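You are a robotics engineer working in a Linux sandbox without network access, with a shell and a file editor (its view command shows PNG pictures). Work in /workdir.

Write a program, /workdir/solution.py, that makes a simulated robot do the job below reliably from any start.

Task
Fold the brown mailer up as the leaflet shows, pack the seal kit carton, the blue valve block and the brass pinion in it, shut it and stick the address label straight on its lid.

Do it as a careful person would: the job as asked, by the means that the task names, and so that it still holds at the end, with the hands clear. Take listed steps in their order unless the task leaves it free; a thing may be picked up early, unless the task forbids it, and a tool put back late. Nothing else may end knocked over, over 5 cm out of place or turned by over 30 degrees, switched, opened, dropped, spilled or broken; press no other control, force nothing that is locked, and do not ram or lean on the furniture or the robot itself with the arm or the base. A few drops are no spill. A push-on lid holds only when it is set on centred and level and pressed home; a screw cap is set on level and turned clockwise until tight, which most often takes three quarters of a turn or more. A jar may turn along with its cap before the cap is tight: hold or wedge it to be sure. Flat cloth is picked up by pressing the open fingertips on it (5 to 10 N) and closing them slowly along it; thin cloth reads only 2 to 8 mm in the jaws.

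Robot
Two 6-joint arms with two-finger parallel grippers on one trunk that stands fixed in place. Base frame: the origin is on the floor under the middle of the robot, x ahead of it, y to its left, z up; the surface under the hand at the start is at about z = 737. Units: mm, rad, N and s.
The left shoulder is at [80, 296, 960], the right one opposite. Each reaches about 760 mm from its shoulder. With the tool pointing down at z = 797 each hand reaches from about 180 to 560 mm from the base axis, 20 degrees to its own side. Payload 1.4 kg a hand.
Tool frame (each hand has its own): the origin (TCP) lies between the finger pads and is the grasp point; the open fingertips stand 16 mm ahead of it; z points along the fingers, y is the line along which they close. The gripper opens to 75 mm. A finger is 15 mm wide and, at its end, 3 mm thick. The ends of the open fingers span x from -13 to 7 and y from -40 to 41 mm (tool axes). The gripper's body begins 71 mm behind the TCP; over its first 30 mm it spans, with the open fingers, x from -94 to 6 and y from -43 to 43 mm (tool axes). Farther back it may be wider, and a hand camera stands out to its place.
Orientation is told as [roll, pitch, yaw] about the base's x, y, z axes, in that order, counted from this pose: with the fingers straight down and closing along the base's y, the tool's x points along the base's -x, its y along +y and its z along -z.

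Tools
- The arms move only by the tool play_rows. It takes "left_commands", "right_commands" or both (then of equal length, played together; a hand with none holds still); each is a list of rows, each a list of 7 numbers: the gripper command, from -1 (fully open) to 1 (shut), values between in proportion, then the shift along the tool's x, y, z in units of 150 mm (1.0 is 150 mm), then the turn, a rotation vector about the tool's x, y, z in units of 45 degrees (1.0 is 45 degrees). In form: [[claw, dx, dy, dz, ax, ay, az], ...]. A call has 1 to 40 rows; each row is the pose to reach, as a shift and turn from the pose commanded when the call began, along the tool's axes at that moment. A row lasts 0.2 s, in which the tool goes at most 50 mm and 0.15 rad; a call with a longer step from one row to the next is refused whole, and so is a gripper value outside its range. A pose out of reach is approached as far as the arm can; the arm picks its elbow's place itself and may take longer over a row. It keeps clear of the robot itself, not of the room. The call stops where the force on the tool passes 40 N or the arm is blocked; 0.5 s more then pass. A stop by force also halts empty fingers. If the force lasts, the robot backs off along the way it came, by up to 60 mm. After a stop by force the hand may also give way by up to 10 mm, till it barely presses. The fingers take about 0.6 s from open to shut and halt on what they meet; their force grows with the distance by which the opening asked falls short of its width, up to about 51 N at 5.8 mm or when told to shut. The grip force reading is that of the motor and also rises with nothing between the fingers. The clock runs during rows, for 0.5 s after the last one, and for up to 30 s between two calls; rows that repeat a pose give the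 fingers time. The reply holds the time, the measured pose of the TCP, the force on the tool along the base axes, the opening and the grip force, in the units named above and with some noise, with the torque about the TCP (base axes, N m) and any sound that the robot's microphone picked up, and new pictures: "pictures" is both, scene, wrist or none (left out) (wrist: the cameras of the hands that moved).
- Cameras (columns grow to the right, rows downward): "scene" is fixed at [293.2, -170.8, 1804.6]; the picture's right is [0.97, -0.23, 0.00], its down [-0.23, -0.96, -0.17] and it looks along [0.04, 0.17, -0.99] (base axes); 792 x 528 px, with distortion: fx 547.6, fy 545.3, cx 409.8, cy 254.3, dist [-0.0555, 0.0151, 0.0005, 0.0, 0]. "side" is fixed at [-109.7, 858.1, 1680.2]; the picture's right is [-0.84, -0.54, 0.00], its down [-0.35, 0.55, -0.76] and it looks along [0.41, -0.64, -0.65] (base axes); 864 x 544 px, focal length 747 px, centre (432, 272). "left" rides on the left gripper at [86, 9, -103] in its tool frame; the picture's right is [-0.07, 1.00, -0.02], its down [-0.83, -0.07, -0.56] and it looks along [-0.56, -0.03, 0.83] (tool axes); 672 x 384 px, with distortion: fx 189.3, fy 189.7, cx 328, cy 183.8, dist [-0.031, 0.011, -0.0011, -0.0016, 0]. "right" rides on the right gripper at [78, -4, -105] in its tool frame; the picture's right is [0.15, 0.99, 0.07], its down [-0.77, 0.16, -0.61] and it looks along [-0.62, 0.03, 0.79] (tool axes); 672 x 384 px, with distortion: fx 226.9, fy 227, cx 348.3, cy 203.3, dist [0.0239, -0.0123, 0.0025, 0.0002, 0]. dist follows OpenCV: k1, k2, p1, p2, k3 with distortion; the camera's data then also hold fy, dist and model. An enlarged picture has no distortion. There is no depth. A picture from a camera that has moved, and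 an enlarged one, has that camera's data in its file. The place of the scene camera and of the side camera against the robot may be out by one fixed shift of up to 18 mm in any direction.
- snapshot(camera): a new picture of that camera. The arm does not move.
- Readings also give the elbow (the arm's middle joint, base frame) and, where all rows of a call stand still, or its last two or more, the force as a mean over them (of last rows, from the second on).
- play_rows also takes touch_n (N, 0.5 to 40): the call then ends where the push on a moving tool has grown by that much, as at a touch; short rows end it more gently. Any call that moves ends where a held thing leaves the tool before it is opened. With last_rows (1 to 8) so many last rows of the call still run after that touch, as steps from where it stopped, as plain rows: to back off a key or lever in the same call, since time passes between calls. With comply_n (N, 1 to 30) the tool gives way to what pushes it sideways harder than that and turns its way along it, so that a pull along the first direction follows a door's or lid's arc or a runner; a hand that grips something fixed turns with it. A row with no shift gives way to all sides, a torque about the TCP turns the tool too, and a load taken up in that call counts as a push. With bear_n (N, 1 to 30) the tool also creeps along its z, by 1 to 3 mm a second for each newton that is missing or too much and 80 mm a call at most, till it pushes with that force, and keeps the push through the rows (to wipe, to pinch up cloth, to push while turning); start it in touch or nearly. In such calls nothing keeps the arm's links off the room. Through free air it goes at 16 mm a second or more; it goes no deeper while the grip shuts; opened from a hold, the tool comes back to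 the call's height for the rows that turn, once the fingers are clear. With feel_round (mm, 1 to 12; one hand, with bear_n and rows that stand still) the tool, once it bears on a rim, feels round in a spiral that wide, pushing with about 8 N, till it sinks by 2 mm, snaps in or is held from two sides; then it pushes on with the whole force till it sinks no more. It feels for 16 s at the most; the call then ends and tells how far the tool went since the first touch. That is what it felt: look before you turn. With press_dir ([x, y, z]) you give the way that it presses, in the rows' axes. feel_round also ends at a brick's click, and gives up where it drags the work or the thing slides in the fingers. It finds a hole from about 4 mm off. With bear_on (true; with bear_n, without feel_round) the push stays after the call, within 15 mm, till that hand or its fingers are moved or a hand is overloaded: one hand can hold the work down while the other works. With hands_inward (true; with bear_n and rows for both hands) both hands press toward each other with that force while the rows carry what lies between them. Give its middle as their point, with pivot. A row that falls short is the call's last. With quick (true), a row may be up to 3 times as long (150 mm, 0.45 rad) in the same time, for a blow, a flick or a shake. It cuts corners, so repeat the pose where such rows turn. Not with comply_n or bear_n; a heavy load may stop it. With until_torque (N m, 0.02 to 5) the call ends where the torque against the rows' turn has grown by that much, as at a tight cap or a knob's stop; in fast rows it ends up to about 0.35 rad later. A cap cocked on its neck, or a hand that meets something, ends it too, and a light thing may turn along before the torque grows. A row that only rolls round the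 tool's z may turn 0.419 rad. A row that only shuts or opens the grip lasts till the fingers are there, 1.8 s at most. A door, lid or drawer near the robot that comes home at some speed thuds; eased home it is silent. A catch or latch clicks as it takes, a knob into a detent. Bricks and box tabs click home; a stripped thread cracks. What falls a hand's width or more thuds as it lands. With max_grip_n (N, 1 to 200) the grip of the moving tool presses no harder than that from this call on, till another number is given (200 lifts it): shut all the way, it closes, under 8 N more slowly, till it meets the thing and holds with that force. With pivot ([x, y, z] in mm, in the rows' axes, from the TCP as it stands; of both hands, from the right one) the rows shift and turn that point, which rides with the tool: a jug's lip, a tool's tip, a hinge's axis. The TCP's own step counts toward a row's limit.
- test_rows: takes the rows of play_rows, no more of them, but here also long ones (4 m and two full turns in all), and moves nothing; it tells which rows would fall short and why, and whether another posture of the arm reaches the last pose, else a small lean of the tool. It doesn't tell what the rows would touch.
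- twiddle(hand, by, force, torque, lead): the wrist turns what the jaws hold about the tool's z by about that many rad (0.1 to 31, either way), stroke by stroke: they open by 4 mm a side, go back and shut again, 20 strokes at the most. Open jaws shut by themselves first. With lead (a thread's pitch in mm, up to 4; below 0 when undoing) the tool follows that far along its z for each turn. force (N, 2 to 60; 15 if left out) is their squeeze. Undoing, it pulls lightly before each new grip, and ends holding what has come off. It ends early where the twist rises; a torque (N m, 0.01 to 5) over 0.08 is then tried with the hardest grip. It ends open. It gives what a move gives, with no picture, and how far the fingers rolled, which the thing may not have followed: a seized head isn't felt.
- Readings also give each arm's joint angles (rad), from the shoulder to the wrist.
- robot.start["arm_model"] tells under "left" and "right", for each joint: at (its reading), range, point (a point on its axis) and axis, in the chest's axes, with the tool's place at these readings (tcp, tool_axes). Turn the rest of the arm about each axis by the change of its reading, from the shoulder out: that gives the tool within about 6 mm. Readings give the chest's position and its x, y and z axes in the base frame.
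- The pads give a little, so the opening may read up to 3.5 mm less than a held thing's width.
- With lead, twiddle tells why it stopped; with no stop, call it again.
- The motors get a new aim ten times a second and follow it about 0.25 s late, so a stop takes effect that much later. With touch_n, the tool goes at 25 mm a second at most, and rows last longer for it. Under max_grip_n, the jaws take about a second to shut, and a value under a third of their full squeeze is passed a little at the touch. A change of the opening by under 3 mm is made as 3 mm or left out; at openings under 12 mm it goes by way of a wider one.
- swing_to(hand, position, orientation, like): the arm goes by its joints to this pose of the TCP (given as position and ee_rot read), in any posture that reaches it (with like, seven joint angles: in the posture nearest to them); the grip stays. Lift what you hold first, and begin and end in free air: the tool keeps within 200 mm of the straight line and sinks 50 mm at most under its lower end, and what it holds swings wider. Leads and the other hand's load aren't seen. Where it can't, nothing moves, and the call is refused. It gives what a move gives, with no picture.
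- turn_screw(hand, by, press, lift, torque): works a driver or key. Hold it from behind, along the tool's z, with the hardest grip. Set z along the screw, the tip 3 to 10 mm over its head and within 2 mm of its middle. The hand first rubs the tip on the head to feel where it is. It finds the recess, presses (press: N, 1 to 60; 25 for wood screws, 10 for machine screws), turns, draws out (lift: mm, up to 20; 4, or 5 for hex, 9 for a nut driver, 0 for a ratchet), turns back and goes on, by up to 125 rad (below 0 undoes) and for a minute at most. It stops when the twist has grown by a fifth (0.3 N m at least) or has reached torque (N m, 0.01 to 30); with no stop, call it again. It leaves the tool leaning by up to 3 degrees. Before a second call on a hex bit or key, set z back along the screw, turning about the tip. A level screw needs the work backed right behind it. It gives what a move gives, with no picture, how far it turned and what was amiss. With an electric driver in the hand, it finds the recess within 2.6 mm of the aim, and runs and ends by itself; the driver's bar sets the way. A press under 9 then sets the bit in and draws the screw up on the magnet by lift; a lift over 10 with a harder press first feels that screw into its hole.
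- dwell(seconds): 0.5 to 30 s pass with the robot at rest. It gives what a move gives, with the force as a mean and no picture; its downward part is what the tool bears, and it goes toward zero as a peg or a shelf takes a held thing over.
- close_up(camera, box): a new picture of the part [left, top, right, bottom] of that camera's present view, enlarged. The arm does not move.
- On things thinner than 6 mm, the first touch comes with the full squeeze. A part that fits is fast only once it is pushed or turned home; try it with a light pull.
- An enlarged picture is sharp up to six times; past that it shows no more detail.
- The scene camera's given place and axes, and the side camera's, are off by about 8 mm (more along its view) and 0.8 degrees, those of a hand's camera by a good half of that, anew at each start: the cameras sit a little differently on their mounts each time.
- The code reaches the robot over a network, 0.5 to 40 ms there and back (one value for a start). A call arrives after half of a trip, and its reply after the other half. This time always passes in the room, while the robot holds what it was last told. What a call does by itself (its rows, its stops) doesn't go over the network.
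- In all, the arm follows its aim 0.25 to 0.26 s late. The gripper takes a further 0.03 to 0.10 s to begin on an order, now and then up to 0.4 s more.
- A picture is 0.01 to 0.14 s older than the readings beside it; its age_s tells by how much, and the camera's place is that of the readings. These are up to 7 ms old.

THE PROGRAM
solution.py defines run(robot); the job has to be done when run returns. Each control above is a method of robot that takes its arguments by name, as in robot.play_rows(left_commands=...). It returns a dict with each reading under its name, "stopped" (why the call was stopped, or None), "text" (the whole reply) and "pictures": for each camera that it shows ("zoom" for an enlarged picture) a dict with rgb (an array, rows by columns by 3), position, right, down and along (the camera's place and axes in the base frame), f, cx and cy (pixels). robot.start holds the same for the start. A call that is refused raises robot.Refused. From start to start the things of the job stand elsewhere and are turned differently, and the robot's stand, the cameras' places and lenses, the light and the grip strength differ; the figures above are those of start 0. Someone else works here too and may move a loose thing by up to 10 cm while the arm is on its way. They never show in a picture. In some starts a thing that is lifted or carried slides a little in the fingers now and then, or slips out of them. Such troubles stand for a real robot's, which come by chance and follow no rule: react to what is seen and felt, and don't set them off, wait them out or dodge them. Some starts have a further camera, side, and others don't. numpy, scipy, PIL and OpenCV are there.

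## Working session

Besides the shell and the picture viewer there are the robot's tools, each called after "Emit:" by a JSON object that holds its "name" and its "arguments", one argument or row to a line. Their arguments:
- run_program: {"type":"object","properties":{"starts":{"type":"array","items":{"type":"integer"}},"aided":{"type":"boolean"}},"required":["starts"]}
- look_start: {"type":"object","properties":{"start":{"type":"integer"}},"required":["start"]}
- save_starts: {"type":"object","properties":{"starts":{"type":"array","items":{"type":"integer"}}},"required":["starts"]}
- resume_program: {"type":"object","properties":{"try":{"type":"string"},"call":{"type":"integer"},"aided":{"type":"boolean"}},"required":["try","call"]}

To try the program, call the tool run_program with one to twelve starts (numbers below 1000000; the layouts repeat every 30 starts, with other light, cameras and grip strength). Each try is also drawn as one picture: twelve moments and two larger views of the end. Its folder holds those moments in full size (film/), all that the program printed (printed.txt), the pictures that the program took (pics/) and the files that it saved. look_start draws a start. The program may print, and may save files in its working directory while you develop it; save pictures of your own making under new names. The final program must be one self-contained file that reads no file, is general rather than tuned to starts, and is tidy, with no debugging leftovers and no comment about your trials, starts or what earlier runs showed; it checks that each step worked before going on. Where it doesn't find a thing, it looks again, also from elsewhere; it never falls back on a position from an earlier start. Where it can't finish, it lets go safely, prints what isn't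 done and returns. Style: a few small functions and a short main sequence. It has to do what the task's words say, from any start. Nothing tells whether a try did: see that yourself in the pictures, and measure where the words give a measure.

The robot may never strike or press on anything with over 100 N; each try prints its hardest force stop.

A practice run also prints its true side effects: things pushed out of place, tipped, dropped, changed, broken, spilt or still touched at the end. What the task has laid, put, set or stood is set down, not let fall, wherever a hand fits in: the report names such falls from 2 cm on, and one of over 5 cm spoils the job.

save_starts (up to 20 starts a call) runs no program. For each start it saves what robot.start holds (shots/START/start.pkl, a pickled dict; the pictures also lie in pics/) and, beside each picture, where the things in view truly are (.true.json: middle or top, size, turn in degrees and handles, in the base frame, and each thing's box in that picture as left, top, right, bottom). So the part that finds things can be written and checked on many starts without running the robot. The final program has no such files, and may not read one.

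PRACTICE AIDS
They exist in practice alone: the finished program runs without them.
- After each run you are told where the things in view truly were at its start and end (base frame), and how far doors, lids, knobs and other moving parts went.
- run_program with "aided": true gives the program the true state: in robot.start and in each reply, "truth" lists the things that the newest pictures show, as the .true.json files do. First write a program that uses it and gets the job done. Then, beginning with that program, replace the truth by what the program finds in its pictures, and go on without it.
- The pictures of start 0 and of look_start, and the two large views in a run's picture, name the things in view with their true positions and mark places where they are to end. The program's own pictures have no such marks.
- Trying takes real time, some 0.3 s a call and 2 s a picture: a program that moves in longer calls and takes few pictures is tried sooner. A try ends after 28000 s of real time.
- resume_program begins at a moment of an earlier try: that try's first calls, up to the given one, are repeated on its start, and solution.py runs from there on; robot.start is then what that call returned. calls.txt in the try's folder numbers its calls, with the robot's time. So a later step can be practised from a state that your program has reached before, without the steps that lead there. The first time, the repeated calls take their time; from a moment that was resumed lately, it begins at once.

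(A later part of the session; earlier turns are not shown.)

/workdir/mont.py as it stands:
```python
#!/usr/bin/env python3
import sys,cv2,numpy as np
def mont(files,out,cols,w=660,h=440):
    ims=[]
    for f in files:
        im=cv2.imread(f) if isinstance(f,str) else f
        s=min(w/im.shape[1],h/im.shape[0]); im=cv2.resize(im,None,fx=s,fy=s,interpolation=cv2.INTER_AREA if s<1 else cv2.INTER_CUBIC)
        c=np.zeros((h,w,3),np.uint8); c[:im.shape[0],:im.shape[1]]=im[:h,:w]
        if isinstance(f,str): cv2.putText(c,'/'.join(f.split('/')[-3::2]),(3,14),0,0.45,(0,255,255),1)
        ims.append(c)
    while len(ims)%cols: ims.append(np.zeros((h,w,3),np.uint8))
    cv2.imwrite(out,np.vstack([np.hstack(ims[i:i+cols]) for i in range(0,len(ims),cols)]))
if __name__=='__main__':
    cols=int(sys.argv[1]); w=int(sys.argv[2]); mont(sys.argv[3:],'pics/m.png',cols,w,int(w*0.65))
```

```bash
cd /workdir; cat src/find.py
```

```text
# ---------------------------------------------------------------- finding the things

LOOKS = [((0, 60, 120), -Z, Y - X), ((40, 190, 50), (0, -0.1, -1), -X), ((0, 120, 60), (0, -1.2, -1), -X),
         ((60, 60, 50), (0.6, -0.3, -1), -X), ((20, 40, 50), (0.6, -0.4, -1), Y), ((-90, 70, 50), -Z, Y),
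         ((-60, 200, 100), -Z, Y - X)]


def seek(bench, name):
    """Looks for a thing all over the table, if need be with the hands' cameras too. Returns its place and heading."""
    bench.park()
    depth = 760 if name in PARTS else 650
    wanted = PATTERNS.get(name) or bench.box.pattern(), vec(780 - depth / 2, 80, bench.box.pose[2]), depth, 1420
    found = [spot(bench.overview(), *wanted)]
    for hand, x, y in (bench.left, 390, 340), (bench.left, 280, 520), (bench.right, 390, -380):
        if found[-1][0] < 0.42:
            bench.swing(hand, vec(x, y, 950), DOWN)
            found.append(spot(bench.view(hand), *wanted))
            bench.park(hand)
    score, place, heading = max(found, key=lambda f: f[0])
    spotted(bench, name, score, place, heading, len(found))  #DEV
    bench.expect(score > 0.32, f"the {name} is not to be seen")
    return place, heading


def calibrate(bench, around):
    """Learns where the hands and the cameras truly are, from pictures of the flat blank taken around a given pose."""
    views = {hand: [] for hand in bench.hands}
    for hand in bench.hands:
        bench.go(hand, to(gap=75))
        for p, pointing, camera_side in LOOKS:
            p, R = around.placed(hand.sign, p, attitude(pointing, camera_side))[:2]
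            if room(bench.blocks, hand.sign, *hand.aim_for(p, R, 0 * X), 75) > 6:
                with suppress(Failed):
                    bench.travel(hand, p, R)
                    views[hand].append(bench.view(hand))
        bench.park(hand)
    everything = sum(views.values(), [bench.overview(bench.box(90, 0, 0), 330)])
    keep(bench, *everything)  #DEV
    if not bench.scene_error.any():
        bench.scene_error[:3] = rough_shift(everything[1:], bench.box)
        bench.box.pose[:3] += bench.scene_error[:3]
    unknowns = [(bench.box.pose, (30, 30, 10, 5)), (bench.scene_error, SCENE_SPREAD)] + [(hand.error, ARM_SPREAD) for hand in views]
    count = align(everything, bench.box, unknowns, 40, [match_fingertips(v) for v in views.values()])
    calibrated(bench, count, len(everything))  #DEV
    if count < 200 * len(everything):
        for error, _ in unknowns[1:]:
            error[:] = 0
        raise Failed("the cameras do not agree on where the mailer lies")


def map_table(bench):
    """The bare top is what has the table's smoothly changing colour and hangs together with the mailer's place."""
    view, grid = bench.overview(), TABLE + bench.box.pose[2] * Z
    rgb, colour, (x, y, _) = sample(view.rgb, view.pixels(grid)), table_colour(view, grid), np.moveaxis(grid / 500, -1, 0)
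    terms = np.dstack([x ** 0, x, y, x * x, x * y, y * y])
    for limit in 0.5, 0.4, 0.35:
        top = contrast(rgb, colour)[..., 3] < limit
        colour = (terms @ np.linalg.lstsq(terms[top], rgb[top], rcond=None)[0]).clip(0)
    card = covered(bench.box.faces(), bench.box(1e4 * Z), grid.reshape(-1, 3)).reshape(top.shape)
    parts = [np.linalg.norm(grid - place, axis=-1) < 55 for place, _ in bench.parts.values()]
    top = ndimage.median_filter(top, 5) | ndimage.binary_dilation(card, iterations=2) | np.any(parts, axis=0)
    cores = ndimage.label(ndimage.distance_transform_edt(top) > 10)[0]
    top = ndimage.distance_transform_edt(cores != np.median(cores[card & (cores > 0)])) <= 10
    top |= card | ndimage.binary_closing(top, iterations=4)
    bench.free_top = 5 * (ndimage.distance_transform_edt(top) - ndimage.distance_transform_edt(~top))
    save(np.nan_to_num(np.where((abs(bench.free_top) < 6)[..., None], (255, 0, 0), rgb))[::-1, ::-1].astype(np.uint8))  #DEV


def fit_label(view, label):
    """Fits the label's outline to a picture, from several headings."""
    tries = [Label(*label.pose + (0, 0, 0, turn)) for turn in (0, -12, 12, -24, 24)]
    label.pose = max(tries, key=lambda each: align([view], each, [(each.pose, (8, 8, 0, 5))], 14)).pose


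def find_label(bench):
    place, heading = seek(bench, "label")
    label = bench.label
    label.pose[:] = *place + 75 * Z, heading
    fit_label(bench.overview(label.pose[:3], 160), label)
    spotted(bench, 'label', 1, label.pose[:3], label.pose[3], 0)  #DEV
    bench.blocks = [*BODY, (label.pose[:3] + 23 * toward(X, Y, label.pose[3]) - 75 * Z, label.pose[3], (71, 60, 75))]


def survey(bench):
    place, heading = seek(bench, "mailer")
    bench.box = Mailer(*place, heading)
    calibrate(bench, Mailer(380, 0, 820, 0))
    find_label(bench)
    for _ in range(2):
        if label_grip(bench, (-1, 1))[1] < 5:
            nudge_feeder(bench)
    bench.label.camera_side = label_grip(bench, (-1, 1))[0][1]
    bench.parts = {name: seek(bench, name) for name in PARTS}
    map_table(bench)


# ---------------------------------------------------------------- making room

def apart(a, b):
    """How far poses of the mailer are from each other, in mm at its flaps."""
    return np.sqrt((a - b) ** 2 @ vec(1, 1, 0, 9))


class Need:
    """The space that one way of doing a step takes around the mailer, and the place chosen for it."""

    def __init__(self, bench, box, action):
        rehearsal = Rehearsal(bench, box)
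        action(rehearsal)
        self.action, self.fold, self.poses = action, rehearsal.box.fold, list(rehearsal.poses.values())
        grid = box(ground(100 * X, 480, 480, 60).reshape(-1, 3))
        self.outline = box.local(np.vstack([rim(box)[0], grid[covered(box.faces(), box(1e4 * Z), grid)]])) * LEVEL
        self.place = None

    def room(self, bench, places):
        least, R = self.spare(bench, places) / 2, np.array([spin(heading * Z) for heading in places[:, 3]])
        for sign, p, axes, gap in self.poses:
            fit = least > -15
            least[fit] = np.minimum(least[fit], room(bench.blocks, sign, places[fit, :3] + R[fit] @ p, R[fit] @ axes, gap))
        return least

    def spare(self, bench, places):
        """How far the outline stays from what is in its way. It may hang over the table's near edge."""
        spokes = np.array([self.outline @ spin(heading * Z).T for heading in places[:, 3]])
        edge, overhang = places[:, None, :3] + spokes, (0.3 + abs(self.outline @ Y) / 500) * (67 - spokes @ X).clip(0)
        return np.minimum((bench.inland(edge) + overhang).min(1), outside(edge, *bench.blocks[-1]))

    def route(self, bench, start):
        """Poses from `start` to the chosen place, each moved aside as far as the outline needs."""
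        aside = np.array([(x, y, 0, 0) for x in range(-120, 41, 8) for y in range(-80, 81, 16)])
        poses = np.linspace(start, self.place, int(apart(start, self.place) / 20) + 3)[1:]
        poses[:, 2] = start[2]
        for pose in poses[:-1]:
            pose += aside[(self.spare(bench, pose + aside).clip(None, 6) - np.linalg.norm(aside, axis=1) / 3).argmax()]
        return poses


def make_plan(bench):
    """Chooses how each step is done and where the mailer lies for it, so that the hands have room and it is seldom moved."""
    z, options = bench.box.pose[2], {}
    places = np.array([(x, y, z, h) for x in range(290, 451, 10) for y in range(-100, 221, 20) for h in range(-40, 36, 5)])
    box, cost = Mailer(390, 0, z, 0), apart(places, bench.box.pose) / 100

    def trips(place):
        return apart(places, place) / 40 + 2 * (places != place).any(1)

    for name, (_, _, ways) in STEPS.items():
        needs = [Need(bench, box, way) for way in ways]
        rooms = np.array([need.room(bench, places) for need in needs])
        cost = [(trips(place) + cost).min() for place in places] + 10 * np.exp(-rooms.max(0) / 3) + (apart(places, box.pose) / 180) ** 2
        options[name], box.fold = (needs, rooms, cost), needs[0].fold
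    best = cost.argmin()
    for name, (needs, rooms, cost) in reversed(options.items()):
        best = (trips(places[best]) + cost).argmin()
        bench.plan = {name: needs[rooms[:, best].clip(None, 10).argmax()], **bench.plan}
        bench.plan[name].place = places[best]
        bench.plan[name].note = f'{rooms[:, best].max():.0f}' + 'abcd'[rooms[:, best].clip(None, 10).argmax()] * (len(rooms) > 1)  #DEV
    planned(bench)  #DEV


def make_room(bench, name):
    """Slides the mailer to the place chosen for a step, unless it lies well enough."""
    need, slide = bench.plan[name], STEPS[name][0]
    for slack in 2, 2, 2.5, 3, 4, 6:
        here, there = need.room(bench, np.array([bench.box.pose, need.place]))
        if apart(bench.box.pose, need.place) < (32 if here > min(there - slack, 5) else 2.5 * slack):
            return
        bench.park()
        slide(bench, [pose for pose in need.route(bench, bench.box.pose) if abs(pose[3] - bench.box.pose[3]) < 42])
        bench.locate()
    raise Failed("the mailer does not slide to where there is room")


def drag(bench, route, grip=vec(10, 140, 3)):
    """Presses a fingertip of each hand on the mailer and slides it along. The fingers go a quarter farther, as they creep on the card."""
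    box, heading = bench.box, (bench.box.pose[3] + route[-1][3]) / 2
    stops = [box] + [Mailer(*box.pose + 1.25 * (pose - box.pose)) for pose in route]
    askew = spin(-heading * Z) * (0.87, 0.87, 1) if abs(heading) > 32 else np.eye(3)

    def stroke(choice):
        p, R = choice
        return [to(box(p + 40 * Z), R, 0), *landing(box(p), 8),
                *(to(b(p), force=3 * unit(b(p) - a(p)) - 8 * Z, speed=300) for a, b in zip(stops, stops[1:]))]

    strokes = {}
    for hand in bench.hands:
        p = askew @ (grip * (1, hand.sign, 1))
        out = unit((box(p) - shoulder(hand.sign)) * LEVEL)
        choices = [(p + ahead * X, attitude(k * out - Z - 0.2 * hand.sign * Y, side))
                   for ahead in (0, 35) for side in (-X, hand.sign * np.cross(Z, out)) for k in (0, 0.3, 0.6)]
        strokes[hand] = stroke(bench.easiest(hand, choices, stroke)[0])
        bench.travel(hand, *strokes[hand][0][:2])
    bench.move({hand: path[:4] for hand, path in strokes.items()})
    bench.move({hand: path[4:] for hand, path in strokes.items()})
    state(bench, 'drag')  #DEV
    for _ in range(2):
        bench.move({hand: [to(hand.p + (path[-1][0] - hand.at).clip(-8, 8) * LEVEL, force=None)] for hand, path in strokes.items()})
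    state(bench, 'drag')  #DEV
    bench.move({hand: [to(hand.at, force=-8 * Z), to(), to(hand.at + 20 * Z)] for hand in strokes})
    box.pose[:] = route[-1]
    bench.retreat()
```

```bash
cd /workdir; cat src/main.py; cat src/bench.py
```

```text
# ---------------------------------------------------------------- the job

SIDES = "right", "left"

# For each step: how the mailer is slid to its place, what is fetched for it, and the ways of doing it.
STEPS = {
    "raise the front wall": (drag, None, [partial(raise_front, side=side) for side in SIDES]),
    "bend the front wall": (drag, None, [partial(bend_front, side=side, y=y) for y in (42, 80) for side in SIDES]),
    **{f"fold the {side} front ear": (shift, None, [partial(fold_front_ear, side=side)]) for side in SIDES[::-1]},
    **{f"fold the {side} back ear": (shift, None, [partial(fold_back_ear, side=side)]) for side in SIDES},
    "roll the left wall": (shift, None, [partial(first_side, ahead=ahead) for ahead in (0, 30, 60)]),
    "roll the right wall": (shift, None, [second_side]),
    **{"pack the " + name: (shift, partial(fetch, name=name), [partial(stow, name=name)]) for name in PARTS},
    "shut the lid": (shift, None, [shut_lid]),
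    "stick the label on": (partial(drag, grip=vec(0, 85, 75)), peel_label, [stick_label]),
    "rub the label down": (partial(drag, grip=vec(0, 85, 75)), None, [rub_label])}


def lay_out(bench):
    """Brings the flat blank to its first place, and has a closer look at it there."""
    clear_parts(bench)
    bench.park()
    bench.locate()
    make_room(bench, next(iter(STEPS)))
    calibrate(bench, bench.box)


def carry_out(bench, name):
    get = STEPS[name][1]
    bench.locate()
    make_room(bench, name)
    if get:
        get(bench)
        with suppress(Failed):  # the loaded arm may hide the mailer
            bench.locate(hands_free=False)
    bench.plan[name].action(bench)
    bench.check_folds()
    del bench.plan[name]


def persist(bench, step):
    """Does a step. If it fails, the hands back off and it is begun anew from how the mailer lies then."""
    before = deepcopy(bench.box.fold)
    for _ in range(2):
        try:  #DEV
            return step(bench)  #DEV
        except Failed as e:  #DEV
            failure(bench, 'RETRY', e)  #DEV
        #FINAL with suppress(Failed):
        #FINAL     return step(bench)
        bench.retreat()
        bench.box.fold = deepcopy(before)
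    step(bench)


def run(robot):
    bench = Bench(robot)
    job = {"find the things": survey, "plan the work": make_plan, "lay the blank out": lay_out,
           **{name: partial(carry_out, name=name) for name in STEPS}, "check the label": check_label}
    try:
        for name in list(job):
            persist(bench, job[name])
            del job[name]
    except Exception as trouble:
        print(f"Stopped: {trouble}. Not done: {', '.join(job)}.")
        with suppress(Failed):
            bench.retreat()


# ---------------------------------------------------------------- the work bench

TABLE = ground(vec(500, 50, 0), 900, 1500, 5)
BESIDE = vec(-40, 230, 160), leaning(30, 12)  # a pose beside the mailer, out of the scene camera's way


class Bench(Arms):
    """The arms together with the cameras and with what is known of the things."""

    def __init__(self, robot):
        super().__init__(robot)
        self.box, self.label, self.parts, self.plan = Mailer(380, 0, 740, 0), Label(0, 0, 0, 0), {}, {}
        self.scene_error, self.blocks, self.free_top, self.busy = np.zeros(6), BODY, None, "left"

    def view(self, hand):
        reply = self.robot.snapshot(camera=hand.side)
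        return View(reply["pictures"][hand.side], hand.error, hand)

    def overview(self, middle=None, radius=None):
        """The scene camera's picture: all of it, or enlarged around a place."""
        if middle is None:
            return View(self.robot.snapshot(camera="scene")["pictures"]["scene"], self.scene_error)
        whole = View(self.robot.start["pictures"]["scene"], self.scene_error)
        ring = whole.pixels(middle + radius * CIRCLE)
        part = np.clip([ring.min(0), ring.max(0)], 0, whole.light.shape[::-1]).astype(int)
        return View(self.robot.close_up(camera="scene", box=part.ravel().tolist())["pictures"]["zoom"], self.scene_error)

    def locate(self, hands_free=True):
        """Sees where the mailer has got to and how its creases stand; free hands get out of the view. Returns the picture."""
        for span, share in (0, 0.55), (300, 0.55), (600, 0.42):
            box = deepcopy(self.box)
            if span and hands_free:
                self.park()
            if span:
                turns = box.pose[3] + np.arange(-60, 61, 12)
                box.pose[:] = np.append(*spot(self.overview(), box.pattern(), box.pose[:3], span, span, turns)[1:])
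            view = self.overview(box(60, 0, 0), 340)
            keep(self, view)  #DEV
            count = align([view], box, [(box.pose, (20, 20, 0, 6))] + [(angle, 8) for angle in box.fold.values() if angle % 90])
            located(self, view, count / len(silhouette(box.faces(), view.camera()[0], 0)[0]), box)  #DEV
            if count > share * len(silhouette(box.faces(), view.camera()[0], 0)[0]):
                self.box = box
                return view
        raise Failed("the mailer is not to be seen as it should be")

    def check_folds(self):
        """Sees to it that no card shows any more where the folded panels lay."""
        view, points = self.locate(), self.box(ground(100 * X, 480, 520, 5).reshape(-1, 3))
        brown = sample(view.brown, view.pixels(points)[None])[0]
        card = [covered(self.box.faces(), view.camera()[0], points + 8 * way) for way in CIRCLE[::3]]
        bare = covered(Mailer(*self.box.pose).faces(), self.box(1e4 * Z), points) & ~np.any(card, 0) & (self.inland(points) > 10)
        limit = (np.nanpercentile(brown[np.all(card, 0)], 75) + np.nanmedian(brown[~np.any(card, 0)])) / 2
        log('  stray', 25 * (brown[bare] > limit).sum())  #DEV
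        self.expect(25 * (brown[bare] > limit).sum() < 1500, "a flap has not stayed folded")

    def pale(self, field):
        """The points of a field over the shut lid where no brown card shows."""
        view = self.overview(self.box(0, 0, 75), 200)
        brown = sample(view.brown, view.pixels(self.box(field)))
        return field[ndimage.binary_opening(brown < np.percentile(brown, 85) - 0.25, iterations=3)]

    def free_end(self, hand):
        """How far the label, which slopes down over the lid, stands out of the fingers, and how far to their left.
        Where it does not show against the lid, it is taken to sit as it was gripped."""
        tips, slope = self.box.local(hand.at), spin(39 * Y)
        patch = (self.pale(tips + ground(59 * X, 68, 150, 1) @ slope.T) - tips) @ slope
        log('  free end', len(patch), len(patch) and (patch[:, 0].max().round(), patch[:, 1].mean().round(1)))  #DEV
        shows = 1800 < len(patch) < 4100 and patch[:, 0].max() < 90
        return (patch[:, 0].max(), patch[:, 1].mean()) if shows else Label.free_end

    def inland(self, points):
        """How far points are from the table's edge and from whatever stands on it for good."""
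        return ndimage.map_coordinates(self.free_top, np.moveaxis(points - TABLE[0, 0], -1, 0)[:2] / 5, order=1, cval=-99)

    def easiest(self, hand, choices, path, enough=12, blocks=None):
        """Returns the first choice whose path(choice) leaves the hand enough room, or else the best one; and that room."""
        rooms = []
        for choice in choices:
            rooms.append(hand.room_along(path(choice), blocks or self.blocks))
            if rooms[-1] > enough:
                break
        return choices[np.argmax(rooms)], max(rooms)

    def work(self, hand, *waypoints, **options):
        """Plays waypoints given in the mailer's axes. If the other hand holds it down, that one braces against the push."""
        steps, other = {hand: hand.steps(self.box.placed(hand.sign, *w) for w in waypoints)}, self.other(hand)
        self.busy = hand.side
        if other.push[2] < -5:
            steps[other] = [(other.p, other.R, other.gap, other.push * Z - 0.65 * force * LEVEL) for *_, force in steps[hand]]
        self.play(steps, **options)

    def other(self, hand):
        return self.right if hand is self.left else self.left

    def above(self, hand, p):
        """A place over p that is higher than the things on the table, and easier to reach."""
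        return p + max(0, self.box.pose[2] + 130 - p[2]) * (Z + (vec(330, 300 * hand.sign, 0) - p) * LEVEL / 700)

    def travel(self, hand, p, R):
        start, end = self.above(hand, hand.p), self.above(hand, p)
        if start[2] > hand.p[2] + 5:
            self.go(hand, to(start))
        self.swing(hand, end, R)
        if end[2] > p[2] + 5:
            self.go(hand, to(p))

    def reach(self, hand, p, R):
        self.travel(hand, *self.box.placed(hand.sign, p, R)[:2])

    def where(self, hand):
        return self.box.local(hand.at) * (1, hand.sign, 1)

    def meets(self, hand):
        """Whether something stands against the hand's push."""
        return hand.force @ unit(hand.push) > 1.6

    def clicks(self):
        return self.heard.count("click")

    def holds(self, hand, least, most):
        return least < hand.width < most

    def pinches(self, hand, least, most, what):
        self.expect(self.holds(hand, least, most), f"the fingers are {hand.width:.0f} mm apart on {what}")
        hand.pinching = True

    def park(self, *hands):
        for hand in hands or self.hands:
            if not hand.parked:
                self.travel(hand, *hand.rest)

    def withdraw(self, hand):
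        """Lets go of whatever the hand has, a part only after setting it down, and backs out."""
        if hand.gap == 0 and hand.width > 20:
            with suppress(Failed):
                self.go(hand, to(hand.at * LEVEL + (self.box.pose[2] + 3) * Z), touch_n=10)
        with suppress(Failed):
            self.go(hand, to(hand.at, hand.axes), to(gap=min(hand.width + 14, 75), wait=0.6), to(hand.at - 45 * hand.axes[:, 2], speed=60))
        with suppress(Failed):
            self.go(hand, to(self.above(hand, hand.p) + 10 * hand.sign * Y), max_grip_n=200)

    def retreat(self):
        """Takes both hands away, the one that holds the work last."""
        for hand in sorted(self.hands, key=lambda hand: hand.side != self.busy):
            if not hand.parked:
                self.withdraw(hand)
        self.park()

    def expect(self, condition, complaint):
        if not condition:
            raise Failed(complaint)


class Rehearsal(Bench):
    """Goes through a step in thought only, and notes the hands' poses from where the mailer lies at first."""

    def __init__(self, bench, box):
        super().__init__(bench.robot)
        self.box, self.origin, self.label, self.blocks, self.poses = deepcopy(box), box(0, 0, 0), bench.label, bench.blocks, {}
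        for hand, real in zip(self.hands, bench.hands):
            hand.error, hand.p, hand.R = real.error, *box.placed(hand.sign, *BESIDE)[:2]

    def play(self, steps, **options):
        for hand in steps:
            for hand.p, hand.R, hand.gap, hand.push in steps[hand]:
                hand.reading = hand.aim_for(hand.p, hand.R, 0 * X)
                for p, R in (hand.p, hand.R), hand.aim_for(hand.p, hand.R, hand.push):
                    roughly = hand.sign, *p // 12, *R.ravel() // 0.15, hand.gap // 15
                    self.poses[roughly] = hand.sign, p - self.origin, R, hand.gap

    def swing(self, hand, p, R):
        self.play({hand: [(p, R, hand.gap, 0 * X)]})

    def meets(self, hand):
        return True

    def clicks(self):
        return 2

    def free_end(self, hand):
        return Label.free_end

    def holds(self, hand, least, most):
        return True

    def expect(self, condition, complaint):
        pass
```

```bash
cd /workdir; ls runs/100_start234/pics | tail -22 | grep png; P=runs/100_start234/pics; ./mont.py 2 800 $P/057_scene.png $P/080_scene.png $P/099_scene.png $P/120_scene.png; sed -n 56,135p runs/100_start234/calls.txt | cut -c1-110
```

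```text
100_zoom.png
119_zoom.png
120_scene.png
121_zoom.png
122_scene.png
123_zoom.png
124_zoom.png
125_scene.png
126_zoom.png
127_scene.png
128_zoom.png
56 109.8 s play_rows
57 112.8 s play_rows
58 116.3 s play_rows
59 117.0 s play_rows
60 118.0 s play_rows
61 119.3 s play_rows
62 121.8 s play_rows
63 123.0 s play_rows
64 125.5 s play_rows
65 126.7 s play_rows
66 128.6 s swing_to
67 131.1 s swing_to
68 131.2 s close_up
69 131.3 s snapshot
70 132.2 s close_up
71 134.7 s swing_to
72 135.8 s play_rows
73 138.3 s swing_to
74 139.7 s play_rows
75 141.8 s play_rows
76 144.5 s play_rows
77 145.3 s play_rows
78 147.8 s play_rows
79 148.9 s play_rows
80 151.9 s play_rows
81 153.2 s play_rows
82 155.2 s swing_to
83 157.5 s swing_to
84 158.2 s close_up
85 158.4 s snapshot
86 159.2 s close_up
87 161.7 s swing_to
88 162.8 s play_rows
89 165.4 s swing_to
90 166.7 s play_rows
91 168.7 s play_rows
92 169.4 s play_rows
93 172.1 s play_rows
94 172.9 s play_rows
95 173.8 s play_rows
96 174.9 s play_rows
97 177.4 s play_rows
98 178.6 s play_rows
99 181.1 s play_rows
100 182.2 s play_rows
101 184.1 s swing_to
102 186.4 s swing_to
103 186.4 s close_up
104 186.6 s snapshot
105 187.4 s close_up
106 187.6 s snapshot
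107 188.4 s close_up
108 189.2 s close_up
109 189.4 s snapshot
110 190.2 s close_up
111 190.4 s snapshot
112 191.2 s close_up
```

View /workdir/pics/m.png

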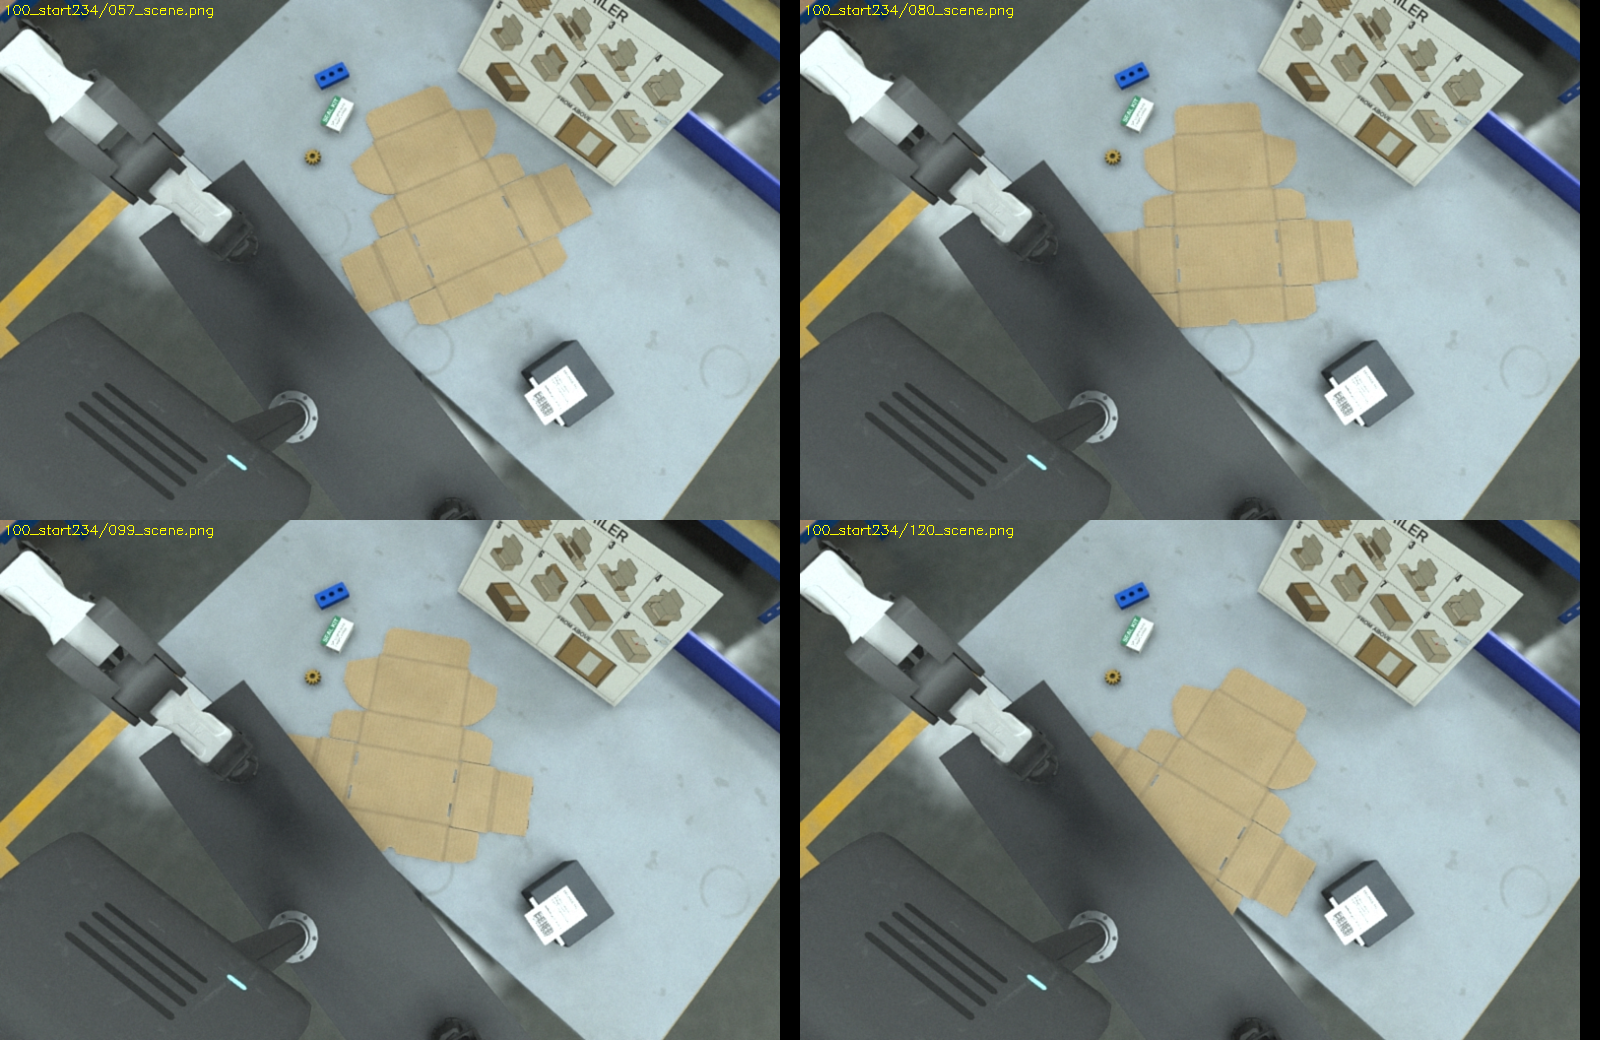

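```bash
cd /workdir; cp solution.py old/solution_100_final.py; cat src/dev.py; cat mk; cat mkfinal
```

```text
import time, json, pickle, base64, zlib
np.set_printoptions(precision=1, suppress=True, linewidth=200)
RETRUE = True; TRUTH = {}; LAST = {}; CAMS = {}; NPIC = [0]; CALLS = [0]; REPLY = [None]; SOUNDS = []
def log(*a):
    with open('log.txt', 'a') as f: print(*a, file=f)
def short(n): return ''.join(w[0] for w in n.replace('brown mailer ', '').split()).upper()
class Spy:
    def __init__(s, robot):
        s.robot, s.start, s.Refused = robot, robot.start, robot.Refused; s.see(robot.start)
    def see(s, r):
        TRUTH.update({t['name']: t for t in r.get('truth', [])})
        if 't' in r: REPLY[0] = r
        SOUNDS.extend(l for l in r.get('text', '').split('\n') if 'sound' in l.lower() or 'click' in l or 'thud' in l)
        return r
    def __getattr__(s, n):
        def call(**k):
            r = getattr(s.robot, n)(**k); CALLS[0] += 1
            return s.see(r)
        return call
def true_box():
    m = TRUTH['brown mailer']
    return Mailer(m['centre'][0], m['centre'][1], m['centre'][2] - 1.5, m['yaw'] + 90)
def state(A, tag=''):
    if isinstance(A, Rehearsal): return
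    m = TRUTH.get('brown mailer', {})
    loc = A.box.local if A.box else (lambda p: p)
    f = lambda v: ','.join(f'{x:.0f}' for x in v)
    items = {h.side[0]: f"({f(loc(h.at))} e {f(loc(h.p)-loc(h.at))} w{h.width:.0f} F{','.join(f'{x:.1f}' for x in (h.force@A.box.R if A.box else h.force))} N{np.linalg.norm(REPLY[0][h.side+'_ft_force']):.0f})" for h in A.hands}
    for h in A.hands:
        if np.abs(h.at - LAST.get(h.side, 0)).max() < 1.5 and np.abs(h.p - LAST.get(h.side + 'p', 0)).max() < .1: del items[h.side[0]]
        else: LAST[h.side] = h.at; LAST[h.side + 'p'] = h.p
    if m:
        now = np.r_[m['centre'], m['yaw'] + 90, m['tilt']]
        if np.abs(now - LAST.get('m', 0)).max() > 1.5: items['box'] = f(now); LAST['m'] = now
    for k in 'carton', 'block', 'pinion', 'label':
        if NAMES[k] in TRUTH:
            t = TRUTH[NAMES[k]]; now = np.r_[t['centre'], t['yaw'], t['tilt']]
            if np.abs(now - LAST.setdefault('@' + k, now)).max() > 1.5: p, h = gauge(now[:3], now[3]); items[k] = f(np.r_[loc(p), h - A.box.pose[3], now[4]]); LAST['@' + k] = now
    items.update({short(n): round(t['now']) for n, t in sorted(TRUTH.items()) if 'now' in t and abs(t['now'] - LAST.get(short(n), 0)) > 1.5})
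    log(f"[{tag}] {REPLY[0].get('t'):.0f}", ' '.join(f'{k}={v}' for k, v in items.items()), *SOUNDS); SOUNDS.clear()
    LAST.update(items)
def proj(c, P):
    d = np.atleast_2d(P) - c['position']; z = d @ c['along']
    return np.c_[c['cx'] + c['f'] * (d @ c['right']) / z, c['cy'] + c['f'] * (d @ c['down']) / z]
def shot(A, tag='', p=(0, 0, 60), size=260, cam='side'):
    if isinstance(A, Rehearsal): return
    p = A.box(p)
    if cam not in A.robot.start['pictures']: cam = 'scene'
    c = A.robot.start['pictures'][cam]; u = proj(c, p)[0]; r = size * c['f'] / ((p - c['position']) @ c['along']); H, W = c['rgb'].shape[:2]
    box = [int(max(0, u[0] - r)), int(max(0, u[1] - r * .63)), int(min(W, u[0] + r)), int(min(H, u[1] + r * .63))]
    rgb = A.robot.snapshot(camera=cam)['pictures'][cam]['rgb'] if cam in ('left', 'right') else A.robot.close_up(camera=cam, box=box)['pictures']['zoom']['rgb']
    save(rgb, tag)
def save(rgb, tag=''):
    im = np.ascontiguousarray(rgb[:, :, ::-1]); NPIC[0] += 1
    cv2.putText(im, tag, (5, 50), 0, 0.9, (0, 0, 255), 2)
    cv2.imwrite(f's{NPIC[0]:02d}.jpg', im)
def overlay(view, thing, tag=''):
    im = view.data['rgb'].copy()
    for c, _ in thing.faces():
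        P = np.vstack([np.linspace(a, b, 12) for a, b in zip(c, np.roll(c, -1, 0))])
        cv2.polylines(im, [(view.pixels(P) * 16).astype(np.int32)], True, (255, 0, 0), 1, cv2.LINE_AA, 4)
    save(im, tag)
def freeze(o):
    if isinstance(o, (Mailer, Label, Need)): return ('@' + type(o).__name__, freeze(o.__dict__))
    if callable(o): return ('#', o.func.__name__, o.keywords) if isinstance(o, partial) else ('#', o.__name__, {})
    return {k: freeze(v) for k, v in o.items()} if isinstance(o, dict) else o
def thaw(o):
    if isinstance(o, tuple) and isinstance(o[0], str) and o[0][0] == '@':
        n = object.__new__(globals()[o[0][1:]]); n.__dict__.update(thaw(o[1])); return n
    if isinstance(o, tuple) and isinstance(o[0], str) and o[0] == '#': return partial(globals()[o[1]], **o[2])
    return {k: thaw(v) for k, v in o.items()} if isinstance(o, dict) else o
NAMES = dict(mailer='brown mailer', label='address label', carton='seal kit carton', block='blue valve block', pinion='brass pinion')
GAUGE = []; NK = [0]
def gauge(p, h=0):
    if not GAUGE: return np.array(p, float), h
    T, E = Mailer(*GAUGE[0]), Mailer(*GAUGE[1]); return E(T.local(np.array(p))), h + E.pose[3] - T.pose[3]
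def keep(A, *views):
    NK[0] += 1
    if 'DRY' not in globals(): pickle.dump(dict(views=[(v.data, v.hand and v.hand.side, v.reading) for v in views], err={h.side: h.error for h in A.hands}, se=A.scene_error, box=freeze(A.box), truth=TRUTH, gauge=GAUGE, parts=A.parts), open(f'k{NK[0]:02d}.pkl', 'wb'))
def spotted(A, name, score, place, heading, n):
    t = TRUTH.get(NAMES[name]); e = ''
    if t: p, h = gauge(t['centre'], t['yaw']); e = f"err {(place - p)[:2]} {(heading - h + 90) % 360 - 180 if name in ('label', 'mailer') else (heading - h + 90) % 180 - 90:.0f}"
    log(f'  {name} {score:.2f} n{n} {place[:2].round()} {heading:.0f} {e}')
def located(A, view, count, box):
    e = ''
    if TRUTH: T = true_box(); e = f"err {(box.pose - np.append(*gauge(T.pose[:3], T.pose[3])))[[0, 1, 3]]}"
    log(f'  loc k{NK[0]} {count:.2f} {box.pose[[0, 1, 3]].round()} {e}', *(f'{short(k)}={v[0]:.0f}' for k, v in box.fold.items() if v % 90))
    if count < .7: overlay(view, box, f'k{NK[0]}')
def calibrated(A, count, n):
    if TRUTH: GAUGE[:] = true_box().pose, A.box.pose.copy()
    log('  cal', count, n, A.box.pose, TRUTH and GAUGE[1] - GAUGE[0], A.scene_error, *(h.error[:6] for h in A.hands))
def planned(A):
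    out, last = [], None
    for n in A.plan.values():
        at = '(%.0f,%.0f,%.0f)' % tuple(n.place[[0, 1, 3]]); out += [at] * (at != last) + [n.note]; last = at
    log('plan', *out)
def verdict(A):
    if not TRUTH: return
    T = true_box(); L = TRUTH['address label']
    log('VERDICT label', T.local(np.array(L['centre'])), (L['yaw'] + 90 - T.pose[3] + 90) % 180 - 90, L['tilt'], 'lid', T.local(np.array(TRUTH.get('brown mailer lid', L)['centre'])), *(f"{short(n)}={t['now']:.0f}" for n, t in sorted(TRUTH.items()) if 'now' in t and abs(t['now'] - 90) > 3))
def checkpoint(A, name):
    cams = {k: dict(c, rgb=c['rgb'].shape) for k, c in A.robot.start['pictures'].items()}
    rest = freeze({k: v for k, v in A.__dict__.items() if k not in ('robot', 'hands', 'left', 'right', 'heard')})
    open(f'ck_{name}.pkl', 'wb').write(zlib.compress(pickle.dumps(dict(call=CALLS[0], hands=[h.__dict__ for h in A.hands], rest=rest, cams=cams, truth=TRUTH, gauge=GAUGE))))
    log(f'== {name} call {CALLS[0]}')
def run(robot):
    import traceback
    robot = Spy(robot); A = Bench(robot); names = [n for n, _ in STAGES]; first = 0
    if RESUME:
        d = pickle.loads(zlib.decompress(base64.b64decode(RESUME[1]))); first = names.index(RESUME[0]); CALLS[0] = d['call']
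        for h, s in zip(A.hands, d['hands']): h.__dict__.update(s)
        A.__dict__.update(thaw(d['rest'])); TRUTH.update(d['truth']); GAUGE[:] = d['gauge']
        robot.start = dict(robot.start, pictures={k: dict(c, rgb=np.zeros(c['rgb'], np.uint8)) for k, c in d['cams'].items()})
    try:
        for name, step in STAGES[first:]:
            checkpoint(A, name)
            if name == STOP: break
            step(A); state(A, name + ' done')
    except Exception as e:
        failure(A, 'EXC', e)
def failure(A, kind, e):
    import traceback
    log(kind, repr(e)[:130], *[f'{f.name}:{f.lineno}' for f in traceback.extract_tb(e.__traceback__) if f.name not in ('run', 'persist', 'work', 'go', 'move', 'play', 'note', 'expect', '<lambda>')]); state(A, 'exc')
    log(*[l for l in REPLY[0]['text'].split('\n') if 'reach' in l]); shot(A, kind)
STAGES = [('survey', lambda A: persist(A, survey)), ('setup', make_plan), ('layout', lambda A: persist(A, lay_out))] + [(k, lambda A, n=n: persist(A, partial(carry_out, name=n))) for k, n in zip('front bend earL earR bearR bearL rollL rollR carton block pinion shut label rub'.split(), STEPS)] + [('end', lambda A: (A.park(), A.robot.snapshot(camera='scene'), verdict(A), shot(A, 'end', (0, 0, 74), 150), check_label(A)))]
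def wrench(A, h, about):
    q = joints(h.sign, *h.reading); P, W = chain(h.sign, q)
    w = np.linalg.solve(np.c_[np.cross(W, h.reading[0] - P), W], (joints(h.sign, *h.aim) - q) * STIFFNESS)
    return w[:3] @ A.box.R, (w[3:] + np.cross(h.at - A.box(about), w[:3])) @ A.box.R
def tipshot(A, h, tag='', r=70):
    c = A.robot.snapshot(camera=h.side)['pictures'][h.side]; u = proj(c, h.reading[0])[0]
    save(A.robot.close_up(camera=h.side, box=[int(u[0] - r), int(u[1] - r * .6), int(u[0] + r), int(u[1] + r * .6)])['pictures']['zoom']['rgb'], tag)
#!/usr/bin/env python3
# mk exp.py [stop=STAGE] [from=RUN:STAGE]
import zlib,sys,os,base64,pickle
os.chdir('/workdir'); o=dict(a.split('=') for a in sys.argv[1:] if '=' in a); fs=[a for a in sys.argv[1:] if '=' not in a]
s=''.join(open(f).read() for f in [f'src/{n}.py' for n in 'kin motion model vision bench find fold pack shut label main dev'.split() if os.path.exists(f'src/{n}.py')]+fs)
res=None
if 'from' in o:
    run,st=o['from'].split(':'); b=open(f'runs/{run}/ck_{st}.pkl','rb').read(); res=(o.get('as',st),base64.b64encode(b).decode()); print('resume',run,'call',pickle.loads(zlib.decompress(b))['call'])
s+=f'\nRESUME={res!r}\nSTOP={o.get("stop")!r}\n'
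open('solution.py','w').write(s); compile(s,'solution.py','exec'); os.system('date')
#!/usr/bin/env python3
import re,os
os.chdir('/workdir')
s='"""Folds the mailer, packs the three parts in it, shuts it and sticks the address label on its lid."""\n'
s+=''.join(open(f'src/{n}.py').read() for n in 'kin motion model vision bench find fold pack shut label main'.split())
s=''.join(l.replace('#FINAL ','') for l in s.splitlines(True) if not l.rstrip().endswith('#DEV'))
open('solution.py','w').write(s); open('final.py','w').write(s); compile(s,'solution.py','exec')
assert not re.search(r'(?<![.\w])(log|state|shot|keep|save|spotted|located)\(',s)
print(len(s.splitlines()),'lines; longest',max(map(len,s.splitlines()))); os.system('date')
```

```bash
cd /workdir; cat src/motion.py; cat src/kin.py
```

```text
def to(p=None, R=None, gap=None, force=0 * X, speed=150, wait=0):
    """A waypoint of the fingertips and the force they press with there; a pose or gap left out stays."""
    return p, R, gap, force, speed, wait


def landing(p, force):
    """Waypoints that set the fingertips down softly and then press."""
    return to(p + 12 * Z, speed=90), to(p - 8 * Z, speed=34), to(p, force=-force * Z)


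class Hand:
    """One arm. `at` and `axes` tell where its fingertips are; `p`, `R`, `gap` and `push` what they were told."""

    def __init__(self, side, reading):
        self.side, self.sign = side, 1 if side == "left" else -1
        self.error = np.zeros(17)  # joint zeros, shift and tilt of the shoulder, shift and turn of the camera
        self.rest = vec(0, 540 * self.sign, 960), attitude(-Z, -Y * self.sign)
        self.read(reading)
        self.gap, self.pinching = self.width, False
        self.relax()

    def read(self, reading):
        R = Rotation.from_euler("xyz", reading[self.side + "_ee_rot"]).as_matrix() @ DOWN
        self.reading = reading[self.side + "_position"] + R @ TIP, R
        self.width = reading[self.side + "_grip_width"]

    def relax(self):
        self.aim, self.push = self.reading, 0 * X
        self.contact = 0 * X  # from the fingertips to where the hand presses, in its own axes
        self.p, self.R = self.true(*self.aim)

    @property
    def at(self):
        return self.true(*self.reading)[0]

    @property
    def axes(self):
        return self.true(*self.reading)[1]

    @property
    def parked(self):
        return np.linalg.norm(self.p - self.rest[0]) < 20

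    @property
    def force(self):
        """What the fingertips press with, reckoned from how far the joints are bent."""
        q = joints(self.sign, *self.reading)
        points, axes = chain(self.sign, q)
        return np.linalg.pinv(np.cross(axes, self.reading[0] - points) / STIFFNESS[:, None]) @ (joints(self.sign, *self.aim) - q)

    def true(self, p, R):
        """The true pose that goes with one read from the motors."""
        p, R = bent(self.sign, p, R, self.error[:6])
        root, tilt = shoulder(self.sign), spin([*self.error[9:11], 0])
        return root + self.error[6:9] + tilt @ (p - root), tilt @ R

    def aim_for(self, p, R, force):
        """The pose to tell the motors, so that the soft joints press with `force` at the true pose (p, R)."""
        root, tilt = shoulder(self.sign), spin([*self.error[9:11], 0])
        p, R = root + (p - root - self.error[6:9]) @ tilt, tilt.T @ R
        points, axes = chain(self.sign, joints(self.sign, p, R))
        return bent(self.sign, p, R, np.cross(axes, p + R @ self.contact - points) @ force / STIFFNESS - self.error[:6])

    def order(self, p, R, gap, force):
        """The same, but kept off the robot's chest."""
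        p, R = self.aim_for(p, R, force)
        return p + max(0, 11 - outside(p + skin(gap) @ R.T, *CHEST)) * X, R

    def steps(self, waypoints, start=None):
        """One (place, axes, gap, force) for each row along the waypoints."""
        steps = [start or (self.p, self.R, self.gap, self.push)]
        for *goal, speed, wait in waypoints:
            p, R, gap, force = steps[-1]
            p1, R1, gap1, force1 = (old if new is None else new for old, new in zip(steps[-1], goal))
            turn = Rotation.from_matrix(R.T @ R1).as_rotvec(degrees=True)
            (a, A), (b, B) = self.aim_for(p, R, force), self.aim_for(p1, R1, force1)
            count = max(np.linalg.norm(p1 - p) / (0.2 * speed), np.linalg.norm(b - a) / 35,
                        Rotation.from_matrix(A.T @ B).magnitude() / 0.12, abs(gap1 - gap) / 25, 1)
            for k in np.linspace(0, 1, int(np.ceil(count)) + 1)[1:]:
                steps.append((p + (p1 - p) * k, R @ spin(turn * k), gap + (gap1 - gap) * k, force + (force1 - force) * k))
            steps += steps[-1:] * round(wait / 0.2)
        return steps[1:]

    def room_along(self, waypoints, blocks):
        return min(room(blocks, self.sign, *pose, gap)
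                   for p, R, gap, force in self.steps(waypoints, waypoints[0][:4]) for pose in ((p, R), self.aim_for(p, R, force)))

    def row(self, *step):
        (p0, R0), (p, R), gap = self.aim, self.order(*step), step[2]
        shift = (p - R @ TIP - p0 + R0 @ TIP) @ R0 / 150
        turn = Rotation.from_matrix(R0.T @ R).as_rotvec(degrees=True) / 45
        return [float(v) for v in (np.clip(1 - gap / 37.5, -1, 1), *shift, *turn)]


class Arms:
    def __init__(self, robot):
        self.robot, self.heard = robot, ""
        self.left, self.right = self.hands = [Hand(side, robot.start) for side in ("left", "right")]

    def note(self, reply):
        """Takes the readings from a reply. Whether a thing has left the fingers is judged by their width."""
        self.heard += reply["text"]
        for hand in self.hands:
            hand.read(reply)
            if reply["stopped"]:
                hand.relax()
        if reply["stopped"] and "left the tool" not in reply["stopped"]:
            raise Failed(reply["stopped"])
        if any(float(mm) > 18 for mm in re.findall(r"short by ([\d.]+) mm", reply["text"])):
            raise Failed("a pose was out of reach")
        for hand in self.hands:
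            if hand.pinching and (hand.gap or hand.width < 0.8):
                hand.pinching = False
                if not hand.gap:
                    raise Failed("the card has slipped out of the fingers")

    def swing(self, hand, p, R, detour=True):
        """Goes through free air by the joints."""
        place, axes = aim = hand.order(p, R, hand.gap, 0 * X)
        angles = Rotation.from_matrix(axes @ DOWN).as_euler("xyz")
        try:
            self.note(self.robot.swing_to(hand=hand.side, position=(place - axes @ TIP).tolist(), orientation=angles.tolist()))
        except self.robot.Refused as refusal:
            if not detour:
                raise Failed(refusal) from None
            for pose in (vec(300, 380 * hand.sign, 940), DOWN), (p, R):
                self.swing(hand, *pose, detour=False)
        hand.p, hand.R, hand.push, hand.aim = p, R, 0 * X, aim

    def move(self, paths, **options):
        """Plays {hand: waypoints} together."""
        self.play({hand: hand.steps(path) for hand, path in paths.items()}, **options)

    def play(self, steps, **options):
        """Plays {hand: steps}, in as many calls as it takes."""
        count = min(max(map(len, steps.values())), 40)
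        part = {hand: steps.get(hand) or hand.steps([to(force=None)]) for hand in self.hands}
        part = {hand: (s + s[-1:] * count)[:count] for hand, s in part.items()}
        try:
            reply = self.robot.play_rows(**{h.side + "_commands": [h.row(*step) for step in s] for h, s in part.items()}, **options)
        except self.robot.Refused as refusal:
            raise Failed(refusal) from None
        done = max(map(int, re.findall(r"row (\d+)", reply["stopped"] or reply["text"])), default=count)
        if reply["stopped"] or 'short by' in reply["text"]: log('NOTE', done, count, (reply["stopped"] or re.search('(left|right) hand out.*', reply["text"])[0].replace('out of reach, approached as far as the arm can', ''))[:150])  #DEV
        for hand, s in part.items():
            hand.p, hand.R, hand.gap, hand.push = s[done - 1]
            hand.aim = hand.order(*s[done - 1])
        self.note(reply)
        rest = {hand: hand.steps([to(*s[done - 1])] if reply["stopped"] else []) + steps.get(hand, [])[done:] for hand, s in part.items()}
        if any(rest.values()):
            self.play(rest, **options)

    def go(self, hand, *waypoints, **options):
        self.move({hand: waypoints}, **options)

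    def settle(self, hand):
        """Makes up for what friction keeps a free hand short of its goal, and returns that much."""
        short = hand.p - hand.at
        self.go(hand, to(hand.p + short))
        return short
import re
from contextlib import suppress
from copy import deepcopy
from functools import partial

import cv2
import numpy as np
from scipy import ndimage
from scipy.spatial import cKDTree
from scipy.spatial.transform import Rotation

X, Y, Z = np.eye(3)
LEVEL = X + Y


class Failed(Exception):
    """A step could not be done."""


# ---------------------------------------------------------------- geometry

def vec(*a):
    return np.array(a, float)


def unit(v):
    return np.asarray(v) / np.linalg.norm(v, axis=-1, keepdims=True)


def dot(a, b):
    return (a * b).sum(-1)


def spin(degrees):
    """The matrix of a rotation vector given in degrees."""
    return cv2.Rodrigues(np.radians(degrees))[0]


def toward(a, b, degrees):
    """The direction that lies so many degrees from a toward b."""
    return a * np.cos(np.radians(degrees)) + b * np.sin(np.radians(degrees))


def attitude(pointing, camera_side):
    """Tool axes with the fingers along `pointing` and the hand camera toward `camera_side`."""
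    z = unit(pointing)
    y = unit(np.cross(z, camera_side))
    return np.column_stack([np.cross(y, z), y, z])


# ---------------------------------------------------------------- arms

DOWN = attitude(-Z, -X)
TIP, WRIST = vec(-2, 0, 16), vec(-42, 0, -182.3)  # the fingertips from the TCP, and the wrist from them
STIFFNESS = vec(1400, 1400, 1400, 175, 175, 175)  # N mm for each degree
CHEST = vec(0, 0, 800), 0, (153, 425, 61)  # a block: its middle, heading and half sizes
BODY = [CHEST] + [(vec(60, y, 900), 0, (45, 45, 100)) for y in (300, -300)]
JOINT_RANGE = np.array([[-148, 173], [-88, 118], [24, 175], [-88, 88], [-88, 88], [-118, 118]])


def leaning(ahead, inward):
    """Tool axes with the camera toward the robot and the fingers pointing down, ahead and inward by these degrees."""
    return spin(-inward * X) @ spin(-ahead * Y) @ DOWN


def shoulder(sign):
    return vec(60, 300 * sign, 960)


def joints(sign, p, R):
    """Joint angles in degrees that put the fingertips at these poses; sign is 1 for the left arm, -1 for the right."""
    wrist, (x, y, z) = p + R @ WRIST - shoulder(sign), np.moveaxis(R, -1, 0)
    out = unit(wrist * LEVEL)
    across, pitch = out @ spin(-90 * Z), np.arctan2(-z @ Z, dot(z, out))
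    r, h = dot(wrist, out) - 20 - 74 * np.cos(pitch), wrist @ Z + 74 * np.sin(pitch)
    upper, fore, d = 264, np.hypot(245, 60), np.clip(np.hypot(r, h), 20, 516.2)
    lift = np.arctan2(r, h) - np.arccos((upper ** 2 + d ** 2 - fore ** 2) / (2 * upper * d))
    elbow = np.pi - np.arccos((upper ** 2 + fore ** 2 - d ** 2) / (2 * upper * fore)) + np.arctan2(60, 245)
    return np.degrees([np.arctan2(out @ Y, out @ X), lift, elbow, pitch - lift - elbow + np.pi / 2,
                       np.arcsin(dot(z, across)), np.arctan2(dot(x, across), dot(y, across))]).T


def chain(sign, q):
    """A point on each joint's axis, and the axes."""
    pan = spin(q[0] * Z)
    upper, fore, wrist = (pan @ spin(a * Y) for a in np.cumsum(q[1:4]) - (0, 90, 90))
    links = [shoulder(sign), pan @ (20, 0, 0), upper @ (0, 0, 264), fore @ (245, 0, 60), wrist @ (74, 0, 0), 0 * X]
    return np.cumsum(links, axis=0), np.array([Z, pan @ Y, pan @ Y, pan @ Y, wrist @ Z, wrist @ spin(q[4] * Z) @ X])


def bent(sign, p, R, bends):
    """Where a pose of the fingertips gets to when the joints turn on by `bends`."""
    points, axes = chain(sign, joints(sign, p, R))
    for point, axis, bend in zip(points[::-1], axes[::-1], bends[::-1]):
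        turn = spin(axis * bend)
        p, R = point + turn @ (p - point), turn @ R
    return p, R


def leeway(sign, p, R):
    """Degrees that the joints have left at these poses; below zero a pose is out of reach."""
    q = joints(sign, p, R)
    stretch = 257 - 258 * np.cos(np.radians(q[..., 2] / 2 - 7))
    return np.minimum(np.minimum(q - JOINT_RANGE[:, 0], JOINT_RANGE[:, 1] - q).min(-1), stretch)


def skin(gap):
    """Points on a hand and its camera, from the fingertips and in the hand's axes."""
    half = [(x, gap / 2 + y, -d) for d, y, xs in ((0, 2, (-6, 6)), (36, 10, (-38, 8)), (72, 26, (-92, -43, 8))) for x in xs]
    half += [(8, 44, -105), (-94, 44, -105), (108, 12, -138), (96, 12, -122), (94, 12, -153), (-12, 30, -200), (-72, 30, -200)]
    return np.vstack([half, np.multiply(half, (1, -1, 1))])


def outside(points, middle, heading, half):
    """How far the nearest of the points is from an upright block."""
    return (abs((points - middle) @ spin(heading * Z)) - half).max(-1).min(-1)


def room(blocks, sign, p, R, gap):
    """The leeway of the joints or, where that is less, half of the mm that hand and wrist motor have to spare beside the blocks."""
    points, wrist = p[..., None, :] + skin(gap) @ np.swapaxes(R, -1, -2), p + R @ WRIST
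    motor = wrist + 77 * unit(np.cross(R[..., 2], np.cross(Z, wrist - shoulder(sign))))
    spare = [np.minimum(outside(points, *block), outside(motor[..., None, :], *block) - 36) for block in blocks]
    return np.minimum(leeway(sign, p, R), np.min(spare, axis=0) / 2 - 5)
```

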